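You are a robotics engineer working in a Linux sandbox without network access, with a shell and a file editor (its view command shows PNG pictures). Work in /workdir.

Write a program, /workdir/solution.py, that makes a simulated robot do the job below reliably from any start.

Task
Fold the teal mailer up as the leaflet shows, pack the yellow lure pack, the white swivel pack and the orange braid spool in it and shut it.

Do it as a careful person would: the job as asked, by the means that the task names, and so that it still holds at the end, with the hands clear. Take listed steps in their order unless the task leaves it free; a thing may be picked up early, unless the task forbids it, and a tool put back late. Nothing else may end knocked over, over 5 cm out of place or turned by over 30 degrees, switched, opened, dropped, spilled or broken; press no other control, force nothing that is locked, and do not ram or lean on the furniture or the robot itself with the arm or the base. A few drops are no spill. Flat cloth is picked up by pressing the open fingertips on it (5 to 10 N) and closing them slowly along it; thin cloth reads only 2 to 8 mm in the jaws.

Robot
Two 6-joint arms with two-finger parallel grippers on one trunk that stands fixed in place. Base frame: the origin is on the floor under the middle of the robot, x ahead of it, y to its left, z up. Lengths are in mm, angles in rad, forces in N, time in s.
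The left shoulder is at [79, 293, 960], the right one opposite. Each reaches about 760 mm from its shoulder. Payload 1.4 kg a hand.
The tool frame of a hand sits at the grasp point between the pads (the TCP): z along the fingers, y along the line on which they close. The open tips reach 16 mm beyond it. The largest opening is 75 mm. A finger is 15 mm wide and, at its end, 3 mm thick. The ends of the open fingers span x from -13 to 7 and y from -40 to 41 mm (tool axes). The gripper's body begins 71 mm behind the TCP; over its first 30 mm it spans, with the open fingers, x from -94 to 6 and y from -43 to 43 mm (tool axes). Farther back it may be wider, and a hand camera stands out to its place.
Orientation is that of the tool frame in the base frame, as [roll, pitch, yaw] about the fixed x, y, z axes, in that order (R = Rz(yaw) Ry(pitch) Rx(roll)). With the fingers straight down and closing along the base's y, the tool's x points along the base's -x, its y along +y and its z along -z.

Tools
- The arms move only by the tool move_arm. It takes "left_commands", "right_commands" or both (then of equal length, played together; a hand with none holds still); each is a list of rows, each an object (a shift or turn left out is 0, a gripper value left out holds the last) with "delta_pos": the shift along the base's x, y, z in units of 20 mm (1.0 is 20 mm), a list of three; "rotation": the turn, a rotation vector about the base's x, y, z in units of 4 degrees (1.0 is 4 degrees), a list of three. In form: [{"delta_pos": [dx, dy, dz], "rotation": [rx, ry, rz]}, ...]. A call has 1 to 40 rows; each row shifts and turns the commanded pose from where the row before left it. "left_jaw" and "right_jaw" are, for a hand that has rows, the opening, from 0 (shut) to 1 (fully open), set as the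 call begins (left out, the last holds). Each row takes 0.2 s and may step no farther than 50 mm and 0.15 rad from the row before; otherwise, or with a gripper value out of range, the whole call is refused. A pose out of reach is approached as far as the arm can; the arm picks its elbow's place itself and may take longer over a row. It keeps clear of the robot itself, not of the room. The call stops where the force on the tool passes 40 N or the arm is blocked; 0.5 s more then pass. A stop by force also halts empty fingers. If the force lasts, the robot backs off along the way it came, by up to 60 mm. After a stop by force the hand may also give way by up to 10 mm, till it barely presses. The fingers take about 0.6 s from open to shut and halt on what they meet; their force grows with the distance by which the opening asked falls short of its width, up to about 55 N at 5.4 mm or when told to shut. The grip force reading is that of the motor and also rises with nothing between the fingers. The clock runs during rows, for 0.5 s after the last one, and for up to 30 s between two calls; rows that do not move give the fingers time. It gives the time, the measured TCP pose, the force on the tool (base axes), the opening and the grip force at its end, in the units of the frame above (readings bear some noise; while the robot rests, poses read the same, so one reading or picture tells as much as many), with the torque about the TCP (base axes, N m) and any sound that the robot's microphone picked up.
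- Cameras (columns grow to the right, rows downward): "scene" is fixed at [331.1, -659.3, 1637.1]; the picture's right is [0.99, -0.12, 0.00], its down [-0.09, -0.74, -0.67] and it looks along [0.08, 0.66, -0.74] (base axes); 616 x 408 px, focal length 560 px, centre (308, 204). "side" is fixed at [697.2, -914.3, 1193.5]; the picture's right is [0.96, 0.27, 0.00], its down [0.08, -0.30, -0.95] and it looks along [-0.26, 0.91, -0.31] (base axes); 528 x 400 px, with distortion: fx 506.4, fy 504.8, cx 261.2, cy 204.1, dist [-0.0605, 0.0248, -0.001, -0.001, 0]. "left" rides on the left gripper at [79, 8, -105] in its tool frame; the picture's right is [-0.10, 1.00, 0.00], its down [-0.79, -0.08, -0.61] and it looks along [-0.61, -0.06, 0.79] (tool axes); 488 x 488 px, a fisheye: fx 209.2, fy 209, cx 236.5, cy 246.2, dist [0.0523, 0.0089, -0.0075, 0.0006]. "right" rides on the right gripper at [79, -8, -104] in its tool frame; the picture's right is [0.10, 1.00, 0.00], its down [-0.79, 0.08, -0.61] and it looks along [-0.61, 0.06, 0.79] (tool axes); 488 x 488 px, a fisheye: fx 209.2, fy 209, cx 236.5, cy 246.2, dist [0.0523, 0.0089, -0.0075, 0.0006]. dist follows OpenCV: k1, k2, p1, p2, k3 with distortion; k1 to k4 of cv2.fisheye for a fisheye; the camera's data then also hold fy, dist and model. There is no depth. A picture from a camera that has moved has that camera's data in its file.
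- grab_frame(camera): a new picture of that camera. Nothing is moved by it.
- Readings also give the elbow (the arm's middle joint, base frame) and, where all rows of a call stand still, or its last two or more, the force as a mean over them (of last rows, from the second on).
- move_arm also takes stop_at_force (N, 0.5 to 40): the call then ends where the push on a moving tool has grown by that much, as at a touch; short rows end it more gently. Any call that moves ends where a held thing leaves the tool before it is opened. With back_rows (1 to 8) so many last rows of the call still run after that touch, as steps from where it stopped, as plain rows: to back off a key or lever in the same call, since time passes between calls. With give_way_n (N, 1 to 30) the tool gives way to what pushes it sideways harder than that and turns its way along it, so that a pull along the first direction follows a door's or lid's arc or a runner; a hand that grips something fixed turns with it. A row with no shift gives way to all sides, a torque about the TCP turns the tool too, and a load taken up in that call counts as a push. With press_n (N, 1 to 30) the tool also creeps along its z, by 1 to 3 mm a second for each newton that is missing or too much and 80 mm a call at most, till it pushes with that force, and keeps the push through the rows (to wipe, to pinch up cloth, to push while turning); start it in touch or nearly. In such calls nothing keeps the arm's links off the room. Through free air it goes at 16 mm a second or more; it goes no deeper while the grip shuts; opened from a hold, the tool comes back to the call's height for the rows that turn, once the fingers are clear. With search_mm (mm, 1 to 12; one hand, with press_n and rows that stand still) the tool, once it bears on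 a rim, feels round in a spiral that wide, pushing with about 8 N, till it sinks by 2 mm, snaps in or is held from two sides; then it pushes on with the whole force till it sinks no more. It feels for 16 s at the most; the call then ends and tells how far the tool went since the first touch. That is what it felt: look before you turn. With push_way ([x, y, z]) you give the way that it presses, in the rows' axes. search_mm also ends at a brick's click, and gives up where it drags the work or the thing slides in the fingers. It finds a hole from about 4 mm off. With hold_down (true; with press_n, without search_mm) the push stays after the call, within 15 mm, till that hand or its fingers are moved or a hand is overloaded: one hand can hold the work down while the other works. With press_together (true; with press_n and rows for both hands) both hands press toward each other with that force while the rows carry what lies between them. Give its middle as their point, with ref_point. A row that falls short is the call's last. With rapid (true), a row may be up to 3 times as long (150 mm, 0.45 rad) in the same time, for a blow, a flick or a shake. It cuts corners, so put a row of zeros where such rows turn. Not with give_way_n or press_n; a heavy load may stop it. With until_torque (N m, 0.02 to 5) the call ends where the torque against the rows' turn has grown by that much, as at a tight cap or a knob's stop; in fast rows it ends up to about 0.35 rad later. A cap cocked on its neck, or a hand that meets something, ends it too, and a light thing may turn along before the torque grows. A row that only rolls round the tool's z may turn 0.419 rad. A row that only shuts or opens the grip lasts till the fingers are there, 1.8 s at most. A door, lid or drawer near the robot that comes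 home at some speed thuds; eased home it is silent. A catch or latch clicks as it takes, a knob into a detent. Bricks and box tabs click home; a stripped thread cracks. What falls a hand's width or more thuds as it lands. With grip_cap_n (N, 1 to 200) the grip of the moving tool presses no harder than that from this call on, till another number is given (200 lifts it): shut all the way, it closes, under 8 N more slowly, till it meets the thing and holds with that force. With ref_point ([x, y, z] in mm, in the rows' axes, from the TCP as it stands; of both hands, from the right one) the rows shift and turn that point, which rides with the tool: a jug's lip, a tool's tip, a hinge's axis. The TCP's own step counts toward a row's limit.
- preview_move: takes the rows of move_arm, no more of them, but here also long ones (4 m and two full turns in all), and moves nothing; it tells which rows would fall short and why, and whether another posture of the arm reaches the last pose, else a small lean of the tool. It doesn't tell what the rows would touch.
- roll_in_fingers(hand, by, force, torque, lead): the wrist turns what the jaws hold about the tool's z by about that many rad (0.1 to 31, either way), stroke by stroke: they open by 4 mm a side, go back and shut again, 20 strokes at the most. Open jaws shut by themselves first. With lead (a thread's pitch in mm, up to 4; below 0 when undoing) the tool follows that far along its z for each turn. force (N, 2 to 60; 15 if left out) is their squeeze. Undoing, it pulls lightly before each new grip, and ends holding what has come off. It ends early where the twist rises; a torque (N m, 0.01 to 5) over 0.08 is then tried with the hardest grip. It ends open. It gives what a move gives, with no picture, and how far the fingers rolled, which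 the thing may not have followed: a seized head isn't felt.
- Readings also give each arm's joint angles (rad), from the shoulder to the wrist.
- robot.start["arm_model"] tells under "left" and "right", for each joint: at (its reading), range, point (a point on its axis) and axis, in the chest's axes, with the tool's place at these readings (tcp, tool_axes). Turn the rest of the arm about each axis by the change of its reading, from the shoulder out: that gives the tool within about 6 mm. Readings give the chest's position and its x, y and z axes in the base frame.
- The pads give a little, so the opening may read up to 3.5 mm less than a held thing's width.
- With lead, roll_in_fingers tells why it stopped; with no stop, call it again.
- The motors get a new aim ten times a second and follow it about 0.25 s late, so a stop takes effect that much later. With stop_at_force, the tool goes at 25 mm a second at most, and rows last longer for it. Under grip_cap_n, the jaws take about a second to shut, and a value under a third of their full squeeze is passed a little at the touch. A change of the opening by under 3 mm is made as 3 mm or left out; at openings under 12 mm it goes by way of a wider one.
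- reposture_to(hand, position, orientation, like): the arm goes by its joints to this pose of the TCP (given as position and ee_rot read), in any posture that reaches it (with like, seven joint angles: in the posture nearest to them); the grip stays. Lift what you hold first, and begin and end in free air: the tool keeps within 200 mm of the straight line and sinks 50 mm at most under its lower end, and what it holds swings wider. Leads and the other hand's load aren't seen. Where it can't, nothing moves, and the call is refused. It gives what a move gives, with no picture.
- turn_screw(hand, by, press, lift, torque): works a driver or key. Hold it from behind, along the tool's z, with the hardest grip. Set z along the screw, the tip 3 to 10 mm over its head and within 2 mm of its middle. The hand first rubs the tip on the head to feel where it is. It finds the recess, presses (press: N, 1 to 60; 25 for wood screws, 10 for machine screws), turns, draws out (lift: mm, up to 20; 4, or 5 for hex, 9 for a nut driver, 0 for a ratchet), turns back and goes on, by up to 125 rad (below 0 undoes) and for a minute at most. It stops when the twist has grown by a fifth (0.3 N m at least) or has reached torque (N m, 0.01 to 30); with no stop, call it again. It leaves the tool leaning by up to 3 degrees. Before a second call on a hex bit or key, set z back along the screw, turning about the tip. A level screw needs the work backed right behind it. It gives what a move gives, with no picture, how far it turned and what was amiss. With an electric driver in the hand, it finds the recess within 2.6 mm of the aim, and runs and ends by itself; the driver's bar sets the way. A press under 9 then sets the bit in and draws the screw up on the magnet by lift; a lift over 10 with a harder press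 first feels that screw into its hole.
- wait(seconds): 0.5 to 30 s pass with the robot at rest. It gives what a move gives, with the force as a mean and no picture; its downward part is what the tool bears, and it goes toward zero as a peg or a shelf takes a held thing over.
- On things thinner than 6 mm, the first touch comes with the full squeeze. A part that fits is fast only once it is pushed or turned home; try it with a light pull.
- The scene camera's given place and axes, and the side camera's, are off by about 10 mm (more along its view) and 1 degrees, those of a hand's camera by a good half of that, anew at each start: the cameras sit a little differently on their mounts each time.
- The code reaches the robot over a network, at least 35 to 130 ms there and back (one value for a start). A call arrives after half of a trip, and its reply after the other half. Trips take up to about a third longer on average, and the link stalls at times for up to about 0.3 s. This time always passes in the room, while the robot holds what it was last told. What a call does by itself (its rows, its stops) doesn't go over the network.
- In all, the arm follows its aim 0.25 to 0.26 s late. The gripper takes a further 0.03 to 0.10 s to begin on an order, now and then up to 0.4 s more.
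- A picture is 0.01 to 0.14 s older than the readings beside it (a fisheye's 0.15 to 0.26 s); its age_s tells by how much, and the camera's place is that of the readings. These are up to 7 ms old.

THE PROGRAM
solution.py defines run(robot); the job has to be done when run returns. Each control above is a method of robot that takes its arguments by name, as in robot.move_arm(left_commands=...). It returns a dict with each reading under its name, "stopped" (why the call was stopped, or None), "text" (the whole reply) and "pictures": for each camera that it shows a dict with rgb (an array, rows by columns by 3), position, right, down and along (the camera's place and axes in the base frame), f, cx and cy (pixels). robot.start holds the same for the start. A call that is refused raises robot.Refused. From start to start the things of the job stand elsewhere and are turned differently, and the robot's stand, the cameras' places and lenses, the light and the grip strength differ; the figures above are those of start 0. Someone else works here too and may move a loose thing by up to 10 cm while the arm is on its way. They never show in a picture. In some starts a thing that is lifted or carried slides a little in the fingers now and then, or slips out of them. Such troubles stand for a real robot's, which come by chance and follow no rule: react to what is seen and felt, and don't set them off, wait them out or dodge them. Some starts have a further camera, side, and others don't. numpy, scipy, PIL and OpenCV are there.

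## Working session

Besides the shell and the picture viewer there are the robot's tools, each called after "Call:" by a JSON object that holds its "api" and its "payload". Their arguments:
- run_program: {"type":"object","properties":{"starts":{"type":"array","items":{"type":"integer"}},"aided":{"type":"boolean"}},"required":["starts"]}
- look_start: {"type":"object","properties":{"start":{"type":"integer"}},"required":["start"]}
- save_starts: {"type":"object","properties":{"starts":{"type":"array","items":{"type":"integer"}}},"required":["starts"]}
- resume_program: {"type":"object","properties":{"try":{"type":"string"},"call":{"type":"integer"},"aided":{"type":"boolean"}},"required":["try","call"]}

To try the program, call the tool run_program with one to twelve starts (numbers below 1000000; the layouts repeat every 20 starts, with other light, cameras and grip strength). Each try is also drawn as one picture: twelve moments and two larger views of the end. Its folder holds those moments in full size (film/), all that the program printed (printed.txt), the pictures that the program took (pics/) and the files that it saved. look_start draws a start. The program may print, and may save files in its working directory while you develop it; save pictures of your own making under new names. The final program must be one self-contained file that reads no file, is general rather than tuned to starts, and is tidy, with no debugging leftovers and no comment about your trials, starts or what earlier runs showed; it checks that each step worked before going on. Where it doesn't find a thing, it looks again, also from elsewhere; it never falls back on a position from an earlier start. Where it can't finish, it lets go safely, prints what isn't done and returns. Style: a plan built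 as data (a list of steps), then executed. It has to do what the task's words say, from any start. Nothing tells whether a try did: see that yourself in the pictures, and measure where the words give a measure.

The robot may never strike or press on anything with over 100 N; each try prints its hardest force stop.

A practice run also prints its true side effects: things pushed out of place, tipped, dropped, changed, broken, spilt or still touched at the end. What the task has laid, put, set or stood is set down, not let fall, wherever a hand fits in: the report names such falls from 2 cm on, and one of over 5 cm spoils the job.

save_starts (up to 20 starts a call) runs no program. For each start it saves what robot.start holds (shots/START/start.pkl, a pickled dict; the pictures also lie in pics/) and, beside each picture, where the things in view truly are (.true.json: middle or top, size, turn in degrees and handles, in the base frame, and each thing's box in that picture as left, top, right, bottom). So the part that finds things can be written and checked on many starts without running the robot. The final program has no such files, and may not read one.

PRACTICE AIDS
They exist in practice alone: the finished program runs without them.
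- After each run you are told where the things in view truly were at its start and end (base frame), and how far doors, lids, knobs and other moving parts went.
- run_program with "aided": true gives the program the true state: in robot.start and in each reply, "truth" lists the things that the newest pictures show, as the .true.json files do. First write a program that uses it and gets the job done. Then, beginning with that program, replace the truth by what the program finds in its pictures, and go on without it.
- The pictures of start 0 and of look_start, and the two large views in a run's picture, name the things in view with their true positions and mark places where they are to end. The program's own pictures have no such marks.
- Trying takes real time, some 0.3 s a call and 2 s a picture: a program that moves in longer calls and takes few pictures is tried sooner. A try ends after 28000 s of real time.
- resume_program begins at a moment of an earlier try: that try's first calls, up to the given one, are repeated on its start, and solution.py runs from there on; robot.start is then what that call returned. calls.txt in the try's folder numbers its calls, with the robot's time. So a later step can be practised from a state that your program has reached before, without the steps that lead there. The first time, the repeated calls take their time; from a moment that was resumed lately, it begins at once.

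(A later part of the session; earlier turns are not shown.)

View /workdir/runs/089_start213/film.png

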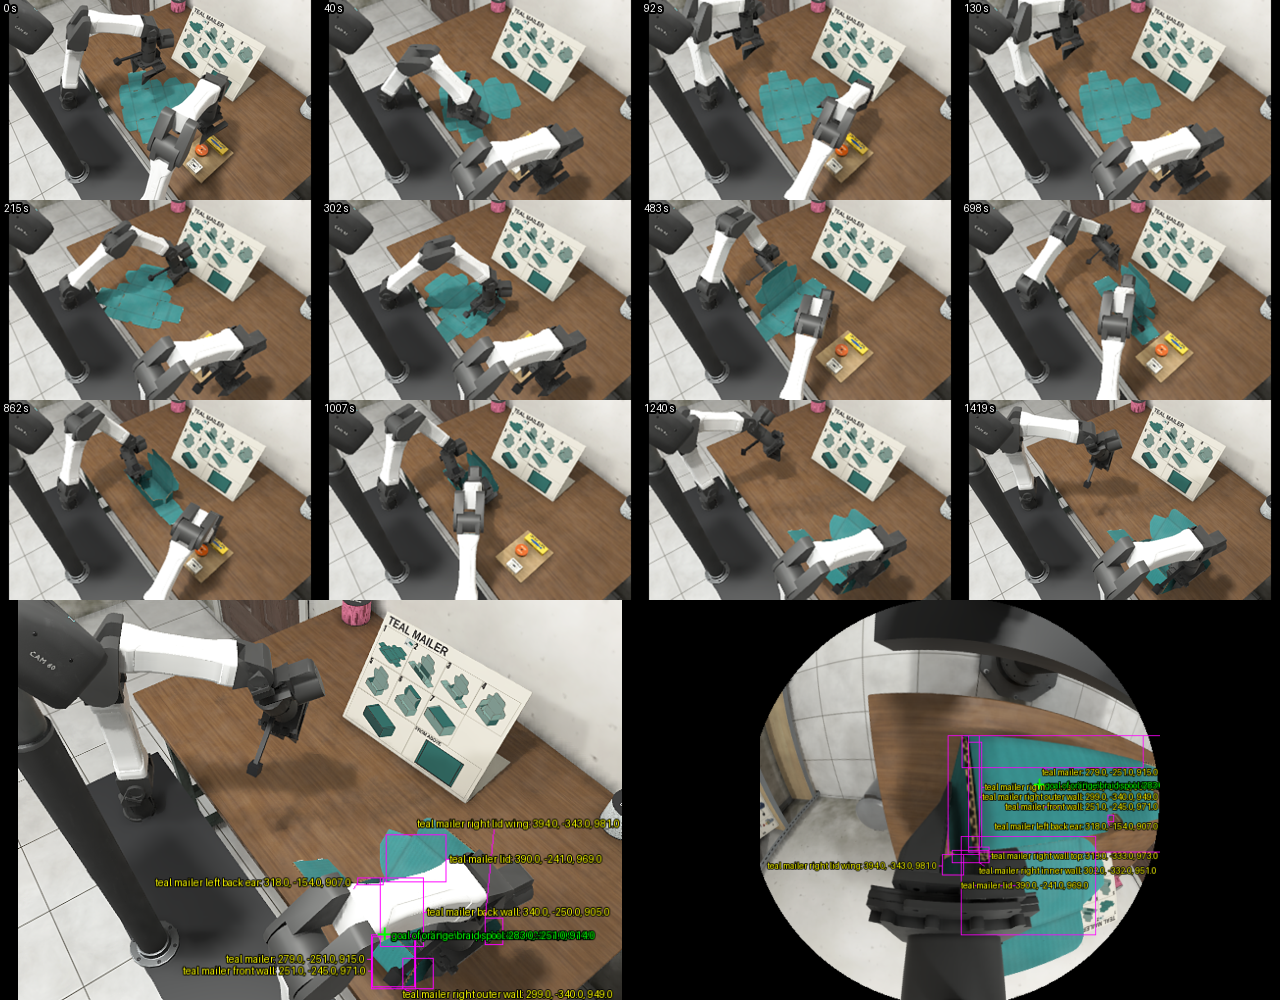

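```bash
cd /workdir; ls src dev; wc -l src/*; ls runs/089_start213/pics | wc -l; ls runs/089_start213/pics | tail -60; tail -5 runs/089_start213/calls.txt | cut -c1-300
```

```text
dev:
__pycache__
base.py
build.py
cam.py
clear.py
devlib.py
kin.py
lint.py
mont.py
shape.py
stub.py
sub.py
views.py

src:
__pycache__
a_geom.py
b_arm.py
c_blank.py
c_shape.py
d_calib.py
e_a_things.py
e_job.py
g_moves.py
h_steps.py
head.txt
i_pack.py
j_shut.py
k_plan.py
      0 src/__pycache__
    173 src/a_geom.py
    372 src/b_arm.py
    152 src/c_blank.py
    160 src/c_shape.py
    117 src/d_calib.py
     82 src/e_a_things.py
    199 src/e_job.py
     67 src/g_moves.py
    436 src/h_steps.py
      6 src/head.txt
    193 src/i_pack.py
    183 src/j_shut.py
     99 src/k_plan.py
   2239 total
256
771_left.json
771_left.png
774_left.json
774_left.png
777_left.json
777_left.png
780_left.json
780_left.png
783_left.json
783_left.png
786_left.json
786_left.png
794_left.json
794_left.png
798_left.json
798_left.png
801_left.json
801_left.png
804_left.json
804_left.png
807_left.json
807_left.png
810_left.json
810_left.png
818_left.json
818_left.png
821_left.json
821_left.png
824_left.json
824_left.png
828_left.json
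828_left.png
831_left.json
831_left.png
834_left.json
834_left.png
842_left.json
842_left.png
845_left.json
845_left.png
848_left.json
848_left.png
851_left.json
851_left.png
854_left.json
854_left.png
857_left.json
857_left.png
866_left.json
866_left.png
869_left.json
869_left.png
872_left.json
872_left.png
875_left.json
875_left.png
878_left.json
878_left.png
881_left.json
881_left.png
816 1411.2 s wait
817 1411.3 s grab_frame
818 1417.8 s move_arm
819 1419.1 s wait
820 1419.1 s grab_framewc: src/__pycache__: Is a directory
```

```bash
cd /workdir; cat src/h_steps.py
```

```text
from g_moves import *
# ---------------------------------------------------------------- steps: the flat blank

TURNING = station(345, 185)
RAISING = station(378, 162, 105)
STATIONS = {"left": station(420, 130), "right": station(420, 238)}      # by the hand that works
PACKING = station(405, 95)


def upright(rig, place):
    """The left hand pointing down at a place, leaning as far as its reach needs."""
    away = np.r_[place[:2] - rig.arms["left"].points[0, :2], 0]
    lean = np.radians(np.clip((np.linalg.norm(away) - 400) * 0.2, 0, 35))
    away = unit(away)
    return pose(aim(away * np.sin(lean) - Z * np.cos(lean), -away), place + 5.5 * np.sin(lean) * Z)


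def drag_blank(job, shift):
    """Slide the mailer by pressing on its floor."""
    rig = job.rig

    def at(offset):
        if job.angles["back"] > 35:
            return pose(place=offset) @ job.box @ finger((-10, 0, CARD / 2), 180, 86, Y)
        return upright(rig, job.box[:3, 3] + CARD / 2 * Z + offset)

    rig.travel("left", at(40 * Z), 0)
    press(rig, "left", at(0 * Z), 6)
    rig.push["left"] = 3 * unit(shift) - 6 * Z
    rig.slide("left", at(shift), step=5)
    job.place(pose(place=shift) @ job.box)
    rig.push["left"] = -6 * Z
    rig.hold("left")
    let_up(rig, "left", 40)


def spin_blank(job, by):
    """Turn the blank by pushing on the end of a lid wing."""
    rig, side = job.rig, np.sign(by)

    def at(angle, v, height=0):
        turned = job.box @ about((-70, 0, 0), turn(Z, angle))
        return upright(rig, apply(turned, (175, -side * v, height - CARD / 2)))

    rig.travel("left", at(0, 145, 40), 0)
    press(rig, "left", at(0, 145), 3)
    for angle in np.linspace(0, by, int(abs(by) / 15) + 2):
        rig.push["left"] = 1.5 * side * turn(Z, angle) @ job.box[:3, 1] - 3 * Z
        rig.slide("left", at(angle, 134), step=5)
    rig.push["left"] = np.zeros(3)
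    rig.slide("left", at(by, 140, 40))


def lay_out_blank(job):
    """Bring the blank to where one hand can get behind the lid and the other before it."""
    job.rig.travel("right", PARK["right"])
    for _ in range(12):
        job.find_flat()
        left = wrap(yaw_of(RAISING) - yaw_of(job.box))
        shift = gap(job.box, TURNING if left > 75 else RAISING)[:3] * (1, 1, 0)
        if np.linalg.norm(shift) > (14 if abs(left) < 6 else 25):
            drag_blank(job, shift + 8 * unit(shift))
        elif abs(left) >= 6:
            spin_blank(job, min(left, 55))
        else:
            return


def laid_out(job):
    return apart(job.box, RAISING) < 35


def start_flap(job, name, crease, length, force, grip, camera, most, seen_from):
    """Give a flat flap its first bend: one finger stands behind the crease, the other
    squeezes the flap's edge and tips it up."""
    rig, arm = job.rig, job.rig.arms["left"]

    def straddle(tilt, width):
        lean = turn(-Y, tilt)
        foot = np.array([length + 4 - OPENING, 0, CARD / 2])
        return job.box @ crease @ pose(lean @ aim(-Z, camera), foot + lean @ [width / 2, 0, 0])

    if job.angles["back"] < 35 and not laid_out(job):
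        lay_out_blank(job)
    rig.travel("right", PARK["right"])
    rig.travel("left", above(straddle(-2.3, OPENING), 50), OPENING)
    job.glance("left")
    rig.slide("left", above(straddle(-2.3, OPENING), 8))
    rig.settle("left")
    press(rig, "left", straddle(-2.3, OPENING), force)
    job.expect({name: job.angles[name]})
    rig.hold("left", rows=14, jaws={"left": 0}, grip_cap_n=grip + 2 * min(job.setbacks, 2))
    for tilt in (0, 3, 6, *np.linspace(10, most, 4)):
        rig.slide("left", straddle(tilt, arm.width))
        rig.log(tilt)
        if arm.width < length - 10:
            break
    else:
        rig.wait(10)
        job.expect({name: 14})
    rig.hold("left", jaws={"left": arm.width + 4}, grip_cap_n=200)
    let_up(rig, "left", 70)
    job.observe("left", apply(crease, (length / 2, 0, 0)), seen_from, 32, 220)


def start_front_wall(job):
    start_flap(job, "front", crease_frame(180, FRONT, -25), WALL, 24, 10, -Y, 25, 115)


def start_tuck(job):
    start_flap(job, "tuck", crease_frame(0, LID_END, -20), 51.5, 22, 9, Y, 21, 150)


# ---------------------------------------------------------------- steps: walls and ears

def raise_back_wall(job):
    """Lift the lid from its end until the back wall stands, then fold that far past upright."""
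    rig, flat = job.rig, job.angles["back"] < 35
    if flat and (job.angles["tuck"] < 8 or not laid_out(job)):
        start_tuck(job)
    rig.travel("left", job.box @ finger((290, 0, 50), 0, 35, Y), 0)
    rig.travel("right", job.box @ finger((-25, 0, 65), 170, 38, Y), 0)
    job.glance("right")
    press(rig, "right", job.box @ finger((-25, 0, 3.5), 170, 38, Y), 15)
    job.glance("left")
    if flat:
        crease = job.box @ crease_frame(0, FRONT)
        scoop(rig, "left", *(job.box @ finger((u, 0, 2.5), 0, 35, Y) for u in (280, 245)))
        job.expect({"back": 66})
        lift = ((3, 170, 35), (5, 148, 35), (20, 144, 33), (42, 140, 28), (50, 105, 28))
        sweep(rig, "left", crease, [*lift, *arc((60, 72, 28), (90, 70, 35), (125, 70, 45))], Y, 0, 1, 6)
        rig.wait(4)
        sweep(rig, "left", crease, ((90, 70, 35), (50, 65, 28), (12, 170, 28)), Y)
        job.glance("left")
        if job.angles["back"] < 40:
            raise Trouble("the lid did not come up")
    crease = job.box @ crease_frame(0, FRONT)
    sweep(rig, "left", crease, ((15, 130, 28), (25, 48, 28)), Y)
    job.expect({"back": 92, "lid": -8, "left back ear": -38, "right back ear": -38})
    force = sweep(rig, "left", crease, arc((75, 48, 30), (140, 48, 55)), Y, 0, 1, 10)
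    rig.push["right"] = -7 * Z
    rig.hold("right")
    force = sweep(rig, "left", crease, arc((144, 48, 57), (158, 48, 58), step=4), Y, 0, force, 20)
    rig.wait(20)
    rig.log('held', force)
    sweep(rig, "left", crease, ((120, 48, 45), (90, 48, 35), (60, 60, 30)), Y)
    let_up(rig, "right", 70)
    rig.slide("left", job.box @ finger((130, 30, 160), 0, 45, Y), step=25)
    job.observe("right", (20, 0, 40), 185, 35, 270)


def raise_front_wall(job):
    rig = job.rig
    if job.setbacks and job.angles["front"] < 15:
        start_front_wall(job)
    shift = gap(job.box, RAISING)[:3] * (1, 1, 0)
    if np.linalg.norm(shift) > 35:
        rig.travel("right", PARK["right"])
        drag_blank(job, shift)
        job.observe("left")
    rig.travel("right", job.box @ finger((-135, 25, 60), 175, 38, Y), 0)
    rig.travel("left", job.box @ finger((-25, 25, 150), 90, 85, Y), 0)
    rig.slide("left", job.box @ finger((-20, 25, 50), 90, 85, Y), step=20)
    job.glance("left")
    rig.slide("left", job.box @ finger((20, 25, 10), 180, 86, Y))
    press(rig, "left", job.box @ finger((20, 25, 1.5), 180, 86, Y), 17)
    job.glance("right")
    crease = job.box @ crease_frame(180, FRONT, -25)
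    job.expect({"front": 83})
    scoop(rig, "right", *(crease @ finger((r, 0, 2.5), -5, 38, -Y) for r in (72, 48)))
    sweep(rig, "right", crease, arc((15, 48, 36), (45, 48, 33), (90, 48, 35), (143, 44, 42)), -Y, -5, 2, 10)
    rig.insist("right", crease[:3, :3] @ turn(-Y, 143) @ Z, 12)
    rig.wait(15)
    sweep(rig, "right", crease, ((120, 44, 38), (90, 44, 35), (60, 60, 35)), -Y, -5)
    let_up(rig, "right", 40)
    let_up(rig, "left", 30)
    rig.slide("left", *(job.box @ finger(p, 180, 86, Y) for p in ((-5, 25, 75), (-25, 25, 120))), step=12)
    rig.travel("right", PARK["right"])
    job.observe("left")


def take_hold(job, hand, along=55, lean=28):
    """Pinch the front wall from above, the hand leaning to its own side."""
    rig, side, tilt = job.rig, SIGN[hand], np.radians(lean)
    axes = aim(np.cos(tilt) * X - side * np.sin(tilt) * Y, side * Y)
    grip = MAILER.frames({"front": 89})["front"] @ pose(axes, (-FRONT - 33, side * along, 0))

    def at(height):
        return job.box @ pose(place=(-40 * np.cos(np.radians(job.angles["front"])), 0, height)) @ grip

    rig.travel(hand, at(70), 36)
    job.glance(hand)
    rig.slide(hand, at(32))
    rig.settle(hand, 1.5)
    rig.slide(hand, at(0))
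    rig.hold(hand, rows=3, jaws={hand: 0})
    job.holder, job.angles["front"] = hand, 89
    job.place(rig.aim(hand) @ inverse(grip))
    if not holds(job):
        raise Trouble("the front wall is not between the fingers")


def holds(job):
    arm = job.rig.arms[job.holder]
    u, v, z = apply(inverse(job.box), arm.tip()[:3, 3])
    job.rig.log('holds', round(u), round(v), round(z), arm.width, hands=[])
    return arm.width < 6 and abs(u + FRONT) < 12 and abs(v) < 80 and 15 < z < 50


def carry(job, goal):
    """Slide the pinched mailer over the table."""
    rig, hand = job.rig, job.holder
    grip = inverse(flattened(job.box)) @ rig.aim(hand)
    rig.push[hand] = -1.5 * Z
    rig.slide(hand, *(between(flattened(job.box), goal, k) @ grip for k in np.linspace(0, 1, 7)[1:]), step=10)
    job.place(goal)


def let_go(job):
    rig, hand = job.rig, job.holder
    if hand is not None:
        job.holder = None
        rig.push[hand] = np.zeros(3)
        rig.hold(hand)
        rig.hold(hand, rows=2, jaws={hand: 25})
        let_up(rig, hand, 70)
        rig.travel(hand, PARK[hand])


def move_mailer(job, goal):
    """Slide the mailer to a station with a hand that can reach it; the hand keeps its hold."""
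    rig = job.rig
    if job.holder is None:
        across = yaw_of(job.box) > 45
        hand = "right" if yaw_of(job.box) < -45 else "left"
        rig.travel(OTHER[hand], PARK[OTHER[hand]])
        take_hold(job, hand, *((30, 0) if across else ()))
    rig.travel(OTHER[job.holder], PARK[OTHER[job.holder]])
    carry(job, goal)


def hold_for(job, hand, goal):
    """Have the other hand hold the mailer down at a station, and look at it."""
    rig, holder, near = job.rig, OTHER[hand], 10 if job.setbacks else 22
    if job.holder == holder and apart(job.box, goal) < near and holds(job):
        return
    if job.holder == hand or abs(yaw_of(job.box)) > 45:
        move_mailer(job, goal)
    if job.holder != holder or not holds(job):
        if job.holder == hand:
            let_go(job)
        rig.travel(hand, PARK[hand])
        let_go(job)
        take_hold(job, holder)
    if apart(job.box, goal) > near:
        move_mailer(job, goal)
    rig.push[holder] = -12 * Z
    rig.hold(holder, rows=2)
    job.observe(hand)
    if apart(job.box, goal) > 40 or not holds(job):
        raise Trouble("the mailer slipped in the fingers")


def fold_ear(job, hand, wall):
    """Push an ear round its upright crease, well past square."""
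    hold_for(job, hand, STATIONS[hand])
    rig, side, ear = job.rig, SIGN[hand], f"{hand} {wall} ear"
    frame = job.panel(wall)
    height = FRONT + 16 if wall == "back" else -FRONT - 20
    axes = (job.box @ finger((0, 0, 0), side * 113, 33, heading(side * 203)))[:3, :3]
    outside = pose(place=job.box[:3, :3] @ (0, side * 75, 25))
    start, goal = min(job.angles[ear], 45) - 20, 130 + 4 * job.setbacks

    def touch(angle, radius=38):
        out, _, up = on_flap(angle, radius, 5)
        return pose(axes, apply(frame, (height, side * (EAR + out), up)))

    rig.travel(hand, outside @ touch(start, 50), 0)
    job.glance(hand)
    frame = job.panel(wall)
    job.expect({ear: 80})
    rig.slide(hand, touch(start, 62), touch(start), step=12)
    for angle in (*np.arange(start + 20, goal - 12, 25), goal):
        way = frame[:3, :3] @ turn(side * X, angle) @ Z
        rig.push[hand] = 1.5 * way
        rig.slide(hand, touch(angle - 15), touch(angle), step=6)
    rig.insist(hand, way, 4)
    rig.wait(10)
    rig.log('held', hands=[hand])
    rig.push[hand] = np.zeros(3)
    rig.slide(hand, touch(110), touch(80), touch(55), outside @ touch(20))
    job.observe(hand)


# ---------------------------------------------------------------- steps: the double side walls

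def nudge_back_wall(job, hand):
    """Push the back wall upright from behind, so that its ear fits under the rim."""
    rig, side = job.rig, SIGN[hand]

    def touch(angle, along):
        place = apply(crease_frame(0, FRONT), on_flap(angle, 36, 7) + (0, side * along, 0))
        return job.box @ finger(place, side * 90, 26, -X)

    rig.travel(hand, above(touch(58, 150), 20), 0)
    job.glance(hand)
    rig.slide(hand, touch(58, 100), touch(58, 80), step=12)
    rig.slide(hand, touch(74, 80), step=4)
    rig.push[hand] = -1.5 * Z - job.box[:3, 0]
    rig.slide(hand, touch(91, 80), step=4)
    rig.insist(hand, -job.box[:3, 0], 6)
    rig.log('nudge', hands=[hand])
    rig.push[hand] = np.zeros(3)
    rig.slide(hand, touch(68, 80), above(touch(68, 150), 20))
    job.expect({"back": 88})


def astride(job, hand, x, z, lean, slant, width, swing=0):
    """The hand with its inner fingertip x outside its side's crease and z over it."""
    side = SIGN[hand]
    axes = turn(Z, side * swing) @ turn(Y, lean)
    return job.box @ crease_frame(side * 90, SIDE) @ pose(
        axes @ turn(-side * X, slant) @ aim(-Z, side * Y), [x, 0, z] + axes[:, 0] * width / 2)


def push_side(job, hand, angle, radius, centre, force, lean, slant, width, swing=0):
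    """Bring the inner fingertip to an angle about a centre, pushing on round it."""
    x, _, z = on_flap(angle, radius, 0) + centre
    job.rig.push[hand] = job.box[:3, :3] @ turn(Z, SIGN[hand] * 90) @ turn(-Y, angle) @ Z * force
    job.rig.slide(hand, astride(job, hand, x, z, lean, slant, width, swing), step=6, jaw=width)


def raise_side(job, hand):
    """Get a finger under a flat side, the other hand tipping the mailer, and stand it up."""
    rig, holder = job.rig, OTHER[hand]
    rig.travel(hand, astride(job, hand, 150, 45, 52, 0, 0, 15), 0)
    job.glance(hand)
    grip = rig.aim(holder)
    rig.push[holder] = np.zeros(3)
    rig.slide(holder, above(about(grip[:3, 3], turn(SIGN[hand] * job.box[:3, 0], 3.5)) @ grip, 9))
    scoop(rig, hand, *(astride(job, hand, x, 4, 52, 0, 0, 15) for x in (135, 106)))
    rig.slide(holder, grip)
    rig.push[holder] = -12 * Z
    rig.hold(holder, rows=2)
    rig.log('under', hands=[hand])
    job.expect({f"{hand} outer": 90, f"{hand} rim": 12, f"{hand} inner": 11})
    for angle, slant, width, swing in ((15, 0, 0, 15), (35, 5, 0, 10), (55, 12, 0, 5), (70, 18, 30, 0),
                                       (85, 22, 58, 0), (100, 27, 58, 0)):
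        push_side(job, hand, angle, 101, (0, 0, 0), 1.2, 53, slant, width, swing)
    job.fix({f"{hand} front ear": 90, f"{hand} back ear": 90})
    job.unknown.remove(f"{hand} inner")
    job.glance(hand)
    if job.angles[f"{hand} outer"] < 65:
        job.expect({f"{hand} outer": 0, f"{hand} inner": 0})
        raise Trouble(f"the {hand} side did not come up")


def squeeze_side(job, hand):
    """Press the inner wall against the outer one and stroke it down till its tabs click."""
    rig = job.rig
    rig.push[hand] = -0.5 * Z
    for width in (42, 30, 20):
        rig.hold(hand, rows=2, jaws={hand: width})
        rig.slide(hand, astride(job, hand, 2 - width, 18, 0, 35, width), step=4)
    for _ in range(4):
        rig.hold(hand, rows=2, jaws={hand: 14})
        rig.slide(hand, astride(job, hand, -12, 18, 0, 35, 14), step=4)
        rig.log(14, hands=[hand])
        rig.hold(hand, rows=5, jaws={hand: 9}, grip_cap_n=7)
        rig.log('shut', rig.robot.last[hand + '_grasp_force'], hands=[hand])
        rig.push[hand] = -7 * Z
        rig.slide(hand, astride(job, hand, -7, 8, 0, 35, 9), step=2)
        rig.log('drag', rig.robot.last[hand + '_grasp_force'], hands=[hand])
        rig.push[hand] = np.zeros(3)
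        rig.hold(hand, rows=2)
        if "click" in rig.heard:
            break
    rig.hold(hand, rows=2, jaws={hand: 30}, grip_cap_n=200)
    rig.log('open', hands=[hand])
    let_up(rig, hand, 72)


def press_rim(job, hand):
    """Set the shut fingertips on the rim and press it level."""
    rig = job.rig
    top = pose(turn(-Y, 35) @ aim(-Z, -X), (0, SIGN[hand] * (SIDE - 3.5), WALL + 5))
    rig.hold(hand, rows=3, jaws={hand: 0})
    rig.slide(hand, above(job.box @ top, 20))
    job.glance(hand)
    if job.angles[f"{hand} outer"] > 80:
        rig.slide(hand, above(job.box @ top, 6))
        rig.settle(hand)
        press(rig, hand, job.box @ top, 5)
        rig.log('rim5', hands=[hand])
        if rig.miss(hand)[2] > -7:
            rig.push[hand] = -18 * Z
            rig.hold(hand, rows=3)
        rig.log('rim', hands=[hand])
        let_up(rig, hand, 25)
    rig.slide(hand, pose(place=job.box[:3, :3] @ (-20, SIGN[hand] * 70, 30)) @ rig.aim(hand), step=20)


def roll_side(job, hand):
    """Roll a side over its ears, one finger on the inner wall and one outside, and lock it."""
    rig, (outer, rim, inner) = job.rig, (f"{hand} {name}" for name in ("outer", "rim", "inner"))
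    if not job.setbacks:
        rig.heard = ""
    hold_for(job, hand, STATIONS[hand])
    if job.angles["back"] < 86 and job.angles[outer] < 30 and not job.locked:
        nudge_back_wall(job, hand)
    rolled, hinge = job.angles[rim] + job.angles[inner], (-3, 0, WALL)
    marks = [mark for mark in ((127, 50), (147, 42), (162, 35), (177, 26)) if mark[0] > min(rolled + 50, 160)]
    if rolled < 45 or job.angles[outer] < 25:
        raise_side(job, hand)
    else:
        x, _, z = on_flap(marks[0][0], 44, 0) + hinge
        rig.travel(hand, astride(job, hand, x + 95, z + 10, marks[0][1], 35, 58), 58)
        job.glance(hand)
    job.expect({outer: 90, rim: 90, inner: 90})
    for angle, lean in marks:
        push_side(job, hand, angle, 44, hinge, 1.8, lean, 35, 58)
    rig.log('over', hands=[hand])
    rig.push[hand] = -2.5 * Z
    rig.slide(hand, *(astride(job, hand, -48, z, lean, 35, 54) for z, lean in ((48, 17), (36, 9), (26, 3), (18, 0))),
              step=5, jaw=54)
    if rig.insist(hand, -Z, 8, within=1.5) > 8:
        let_up(rig, hand, 60)
        raise Trouble(f"the {hand} inner wall does not go down")
    rig.log('down', hands=[hand])
    squeeze_side(job, hand)
    press_rim(job, hand)
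    job.expect({outer: 90, rim: 90, inner: 90})
    job.observe(hand)
    if "click" in rig.heard and job.angles[outer] > 80 and job.angles[rim] + job.angles[inner] > 100:
        job.locked.add(hand)
        job.fix({outer: 90, rim: 91, inner: 88, "front": 89, "back": 88})
```

```bash
cd /workdir; cat src/k_plan.py src/e_job.py src/g_moves.py
```

```text
from j_shut import *
# ---------------------------------------------------------------- the plan

Step = namedtuple("Step", "text action done")
TRIES = 5


def bent(crease, least, most=180):
    return lambda job: least <= job.angles[crease] <= most


def make_plan():
    plan = [
        Step("find the mailer and learn the arms", get_bearings, lambda job: len(job.things) == len(SIZES)),
        Step("lay the blank out", lay_out_blank, laid_out),
        Step("bend the front wall's edge up", start_front_wall, bent("front", 7)),
        Step("bend the tuck's edge up", start_tuck, bent("tuck", 8)),
        Step("raise the back wall", raise_back_wall, bent("back", 80)),
        Step("raise the front wall", raise_front_wall, bent("front", 74)),
    ]
    plan += [Step(f"fold the {hand} {wall} ear in", partial(fold_ear, hand=hand, wall=wall),
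                  bent(f"{hand} {wall} ear", 66)) for hand in HANDS for wall in ("front", "back")]
    plan += [Step(f"roll the {hand} side over its ears", partial(roll_side, hand=hand),
                  lambda job, hand=hand: hand in job.locked) for hand in ("right", "left")]
    plan += [Step(f"pack the {name}", partial(pack, name=name), partial(packed, name=name)) for name in SIZES]
    plan += [Step("clear the way for the tuck and the wings", tidy_contents, all_stowed),
             Step("fold the tuck", fold_tuck, bent("tuck", 50))]
    plan += [Step(f"fold the {hand} wing in", partial(fold_wing, hand=hand), bent(f"{hand} wing", 87))
             for hand in ("right", "left")]
    plan += [Step("lower the lid", lower_lid, bent("lid", 22)), Step("tuck the lid in", tuck_in, bent("lid", 87))]
    return plan


def get_bearings(job):
    job.box = calibrate(job.rig)
    job.find(*SIZES)
    job.rig.travel("right", PARK["right"])


def retreat(job, hand):
    """Take a hand off the work and out of the way."""
    rig = job.rig
    rig.push[hand] = np.zeros(3)
    rig.hold(hand)
    if hand == "right" and job.held is not None:
        put_back(job)
    if hand == job.holder:
        let_go(job)
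    elif rig.arms[hand].width < 14:
        rig.hold(hand, rows=2, jaws={hand: 14}, grip_cap_n=200)
    rig.travel(hand, PARK[hand])
    rig.restate(hand)


def withdraw(job):
    """Take both hands away; the one that holds the mailer down goes last, unless it is in the way."""
    first, last = sorted(HANDS, key=lambda hand: (hand == job.holder, -job.rig.push[hand][2]))
    try:
        retreat(job, first)
    except Trouble:
        first, last = last, first
        retreat(job, first)
    retreat(job, last)


def hands_clear(job):
    return job.held is None and all(np.linalg.norm(gap(arm.tip(), PARK[hand])[:3]) < 40
                                    for hand, arm in job.rig.arms.items())


def carry_out(job, step):
    """Try a step till it is seen to be done; whether it is."""
    job.worked = set()
    for job.setbacks in range(TRIES):
        try:
            if job.unsettled:
                withdraw(job)
                if job.box is not None:
                    job.unknown |= job.worked - job.fixed
                    job.observe("left")
                job.unsettled = False
            if not step.done(job):
                step.action(job)
            if step.done(job):
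                return True
            print(f"Not yet done: {step.text}.")
        except (Trouble, job.rig.robot.Refused) as trouble:
            print(f"Trouble trying to {step.text}: {trouble}.")
            job.unsettled = True
    return False


def run(robot):
    job, plan = Job(Rig(robot)), make_plan()
    while plan and carry_out(job, plan[0]):
        plan.pop(0)
    if not carry_out(job, Step("take the hands away", withdraw, hands_clear)):
        print("The hands are not clear.")
    print("Not done: " + "; ".join(step.text for step in plan) + "." if plan else "The mailer is packed and shut.")
from e_a_things import *
# ---------------------------------------------------------------- keeping track of the mailer

MAILER_SPREAD = np.array([6, 6, 3.5, 0.014, 0.014, 0.035])
SURE = 3.0      # support by which an angle has to beat its rivals
CREASE_RANGES = {"front": (-8, 112), "back": (-8, 112), "lid": (-32, 100), "tuck": (-8, 125), "ear": (-60, 125),
                 "outer": (-8, 100), "inner": (-4, 98), "wing": (-32, 125)}
# Camera places (seen from the spot looked at: azimuth, elevation, distance) that clear a standing lid.
HIGH_LOOKOUTS = (180, 62, 340), (150, 55, 340), (215, 55, 340)
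INTO_MAILER = (170, 72, 300), (150, 68, 280), (200, 68, 280)
OVER_TABLE = (-170, 72), (-140, 55)
TABLE_SPOTS = (420, -180), (330, -40), (500, -60), (420, -340), (300, 150), (400, 260)


def flattened(place):
    return station(*place[:2, 3], yaw_of(place))


def apart(a, b):
    """About how far the mailer's corners lie apart in two poses."""
    return np.linalg.norm(gap(a, b) * [1, 1, 1, 120, 120, 120])


def lookout(spot, azimuth, elevation, distance):
    """The hand's pose that has its camera look at a spot."""
    toward = turn(Z, azimuth) @ turn(-Y, elevation) @ X
    axes = aim(-toward, -Z)
    return pose(axes, spot + distance * toward - axes @ [79, 0, -120])


def creases_of(name):
    """A rim and its inner wall are taken to bend alike."""
    return [name.replace("inner", "rim"), name] if "inner" in name else [name]


def unmoved_by(names):
    return ~MAILER.moves[:, [MAILER.names.index(creases_of(n)[0]) for n in names]].any(1)


def sight_mailer(view, place, angles, unknown, fixed):
    """Fit the mailer near a place, trying all angles for the unknown creases; also gives
    the least margin by which such an angle beat its rivals."""
    def fitted(place, angles, among, reaches):
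        slack = {n: 4.0 if abs(a) > 3 or n in unknown else 1.0 for n, a in angles.items()
                 if among[MAILER.names.index(n)] and n not in fixed}
        return MAILER.fit(view, view.teal, place, angles, MAILER_SPREAD, slack, reaches, among)

    fit = fitted(place, angles, unmoved_by(unknown), (12, 6, 3, 2))
    if not unknown:
        return fit, np.inf
    expected, angles, margins = angles, fit.angles, {}
    for name in (sorted(unknown, key=MAILER.names.index) * 2)[:2 * len(unknown) - 1]:
        choices = np.arange(*CREASE_RANGES[name.split()[-1]], 3.0 / len(creases_of(name)))
        support = MAILER.scan(view, view.teal, fit.pose, angles, creases_of(name), choices)
        best = choices[(support + SURE * (np.abs(choices - expected[name]) < 12)).argmax()]
        near = np.abs(choices - best) <= 15
        margins[name] = support[near].max() - support[~near].max()
        angles.update(dict.fromkeys(creases_of(name), best))
    return fitted(flattened(fit.pose), angles, unmoved_by([]), (6, 3, 2)), min(margins.values())


class Job:
    """What is known of the mailer and the things, and the ways to bring that up to date."""

    def __init__(self, rig):
        self.rig = rig
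        self.box = None
        self.angles = dict.fromkeys(MAILER.names[1:], 0.0)
        self.unknown = set()        # creases that were worked on and not yet seen
        self.worked = set()         # creases that the present step has worked on
        self.fixed = set()          # creases that cannot turn any more
        self.locked = set()         # sides whose tabs have clicked home
        self.things = {}
        self.held = None            # what the right hand carries, in the frame of its fingers' end
        self.origin = None          # the hand's pose where that was picked up
        self.set_down = set()       # things that were set down in the mailer
        self.holder = None          # the hand that pinches the front wall
        self.setbacks = 0           # how often the present step has been tried before
        self.unsettled = False      # a step was broken off

    def expect(self, angles):
        """Note what creases were worked toward; the next pictures will tell."""
        self.angles.update(angles)
        self.unknown |= {n for n in angles if "rim" not in n}
        self.worked |= self.unknown
        self.fixed -= set(angles)
        self.place(self.box)

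    def fix(self, angles):
        self.angles.update(angles)
        self.unknown -= set(angles)
        self.fixed |= set(angles)

    def blocks(self, but=None):
        return MAILER.blocks(self.box, self.angles) + [(frame, -np.divide(size, 2), np.divide(size, 2))
                                                       for name, (frame, size) in self.things.items() if name != but]

    def inside(self, thing):
        u, v, _ = apply(inverse(self.box), thing.pose[:3, 3])
        return abs(u) < FRONT and abs(v) < SIDE

    def place(self, box):
        """The mailer, with all that is in it, is now here."""
        self.things = {name: Thing(box @ inverse(self.box) @ thing.pose, thing.size) if self.inside(thing) else thing
                       for name, thing in self.things.items()}
        self.box = box
        self.rig.blocks = self.blocks()

    def panel(self, name, **angles):
        """A panel's frame, with some creases at other angles than they have now."""
        return self.box @ MAILER.frames({**self.angles, **angles})[name]

    def see(self, view):
        """Look for the mailer in a picture, first nearby and then all over; whether it is there."""
        prior, among = flattened(self.box), unmoved_by(self.unknown)
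        for far, cell, turns, count in ((16, 4, range(-6, 7, 3), 3), (130, 10, range(-35, 36, 7), 4)):
            places = MAILER.search(view, view.teal, prior, self.angles, far, cell, turns, among)[:count]
            fit, margin = max((sight_mailer(view, p, self.angles, self.unknown, self.fixed) for p in places),
                              key=lambda f: f[0].count * f[0].share)
            if fit.share > 0.6 and fit.count > 50:
                self.angles = fit.angles
                self.place(fit.pose)
                if margin > SURE:
                    self.unknown = set()
                return True
        return False

    def glance(self, hand):
        """Correct the mailer's place by a picture from where the working hand is."""
        before, view = self.box, self.rig.look(hand)
        if not self.see(view):
            raise Trouble("the mailer does not look as it should")
        if apart(before, self.box) > 25:
            raise Trouble("the mailer has moved")
        return view

    def look_from(self, hand, target):
        q = self.rig.arms[hand].reach(target)
        if q is None or self.rig.clearance(hand, [q], self.rig.arms[hand].width)[0] < 15:
            return None
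        self.rig.travel(hand, q)
        return self.rig.look(hand)

    def observe(self, hand, spot=None, azimuth=None, elevation=40, distance=250):
        """Look at a spot of the mailer, by default the hand's side, till nothing is in doubt."""
        spot = (0, SIGN[hand] * 55, 45) if spot is None else spot
        azimuth = SIGN[hand] * 129 if azimuth is None else azimuth
        targets = [flattened(self.box) @ lookout(spot, azimuth + swing, elevation + rise, distance)
                   for swing, rise in ((0, 0), (25, 10), (-30, 0))]
        targets += [lookout(self.box[:3, 3], *way) for way in HIGH_LOOKOUTS]
        seen = 0
        for target in targets:
            view = self.look_from(hand, target)
            seen += view is not None and self.see(view)
            if seen and (not self.unknown or seen == 3):
                break
        if not seen:
            raise Trouble("the mailer was not found")
        self.unknown = set()

    def find_flat(self):
        """Find the flat blank, wherever it lies."""
        for overview in OVERVIEWS:
            self.rig.travel("left", overview, OPENING)
            view = self.rig.look("left")
            rough, share = find_blank(view)
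            if share > 0.4:
                self.box = rough
                if self.see(view):
                    return
        raise Trouble("the flat mailer was not found")

    def look_for(self, view, names):
        """Note where these things are in a picture; returns those that it does not show."""
        found = {name: sight_thing(view, name, False) or sight_thing(view, name, True) for name in names}
        self.things.update({name: thing for name, thing in found.items() if thing is not None})
        self.place(self.box)
        return [name for name in names if found[name] is None]

    def find(self, *names):
        """Look for things where they were, then all over the table and in the mailer."""
        into_mailer = [("left", flattened(self.box) @ lookout((0, 0, 10), *way)) for way in INTO_MAILER]
        over_table = [("right", lookout((x, y, TABLE), *way, 290)) for way in OVER_TABLE for x, y in TABLE_SPOTS]
        known = [self.things[name] for name in names if name in self.things]
        targets = over_table[:2] + into_mailer + over_table[2:]
        if known and self.inside(known[0]):
            targets = into_mailer + over_table
        elif known:
            targets = [("right", lookout(known[0].pose[:3, 3], *way, 240)) for way in OVER_TABLE] + targets
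        for hand, target in targets:
            self.rig.travel(OTHER[hand], PARK[OTHER[hand]])
            view = self.look_from(hand, target)
            if view is not None and hand == "right":
                names = self.look_for(view, names)
            elif view is not None and self.see(view):
                names = [name for name in self.look_for(view, {*names, *self.set_down}) if name in names]
            if not names:
                return
        raise Trouble(f"the {names[0]} was not found")
from e_job import *
# ---------------------------------------------------------------- moves


def finger(place, azimuth, elevation, camera):
    """Fingers' end at a place, the hand lying toward the azimuth at that elevation."""
    e = np.radians(elevation)
    return pose(aim(-np.cos(e) * heading(azimuth) - np.sin(e) * Z, camera), place)


def above(target, height):
    return pose(place=height * Z) @ target


def behind(target, distance):
    return target @ pose(place=-distance * Z)


def crease_frame(outward, distance, along=0.0):
    """Frame on a crease of the flat blank: x toward the flap, y along the crease."""
    return pose(turn(Z, outward)) @ pose(place=(distance, along, 0))


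def on_flap(angle, radius, off):
    """A point off the outer face of a flap that stands at this angle, in its crease's frame."""
    return turn(-Y, angle) @ [radius, 0, -off]


def arc(*marks, step=12):
    """Marks that begin with an angle, with more filled in between them."""
    path = [marks[0]]
    for a, b in zip(marks, marks[1:]):
        path += list(np.linspace(a, b, int(abs(b[0] - a[0]) / step) + 2)[1:])
    return path


def press(rig, hand, target, force):
    """Set the fingers down at the target and bear on it."""
    rig.slide(hand, above(target, 5), step=15)
    rig.slide(hand, target)
    rig.push[hand] = -force * Z
    rig.hold(hand, rows=2)


def let_up(rig, hand, height):
    rig.push[hand] = np.zeros(3)
    rig.slide(hand, above(rig.aim(hand), height), step=12)


def scoop(rig, hand, start, end):
    """Slide the shut fingers just over the table, under a flap's raised edge."""
    rig.slide(hand, above(start, 6), step=15)
    rig.slide(hand, start)
    rig.settle(hand)
    rig.slide(hand, end, step=5)


def sweep(rig, hand, crease, path, camera, azimuth=0, force=0.0, most=0.0):
    """Push a flap round its crease along (angle, radius, hand's elevation) marks, with
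    just the force that it takes; returns that force."""
    for angle, radius, elevation in path:
        way = crease[:3, :3] @ turn(-Y, angle) @ Z
        rig.push[hand] = way * force
        rig.slide(hand, crease @ finger(on_flap(angle, radius, 3.5), azimuth, elevation, camera), step=6)
        short = rig.insist(hand, way, most, within=2.0, tries=3)
        force = max(rig.push[hand] @ way + 0.2 * min(short, 0), 0)
    return force
```

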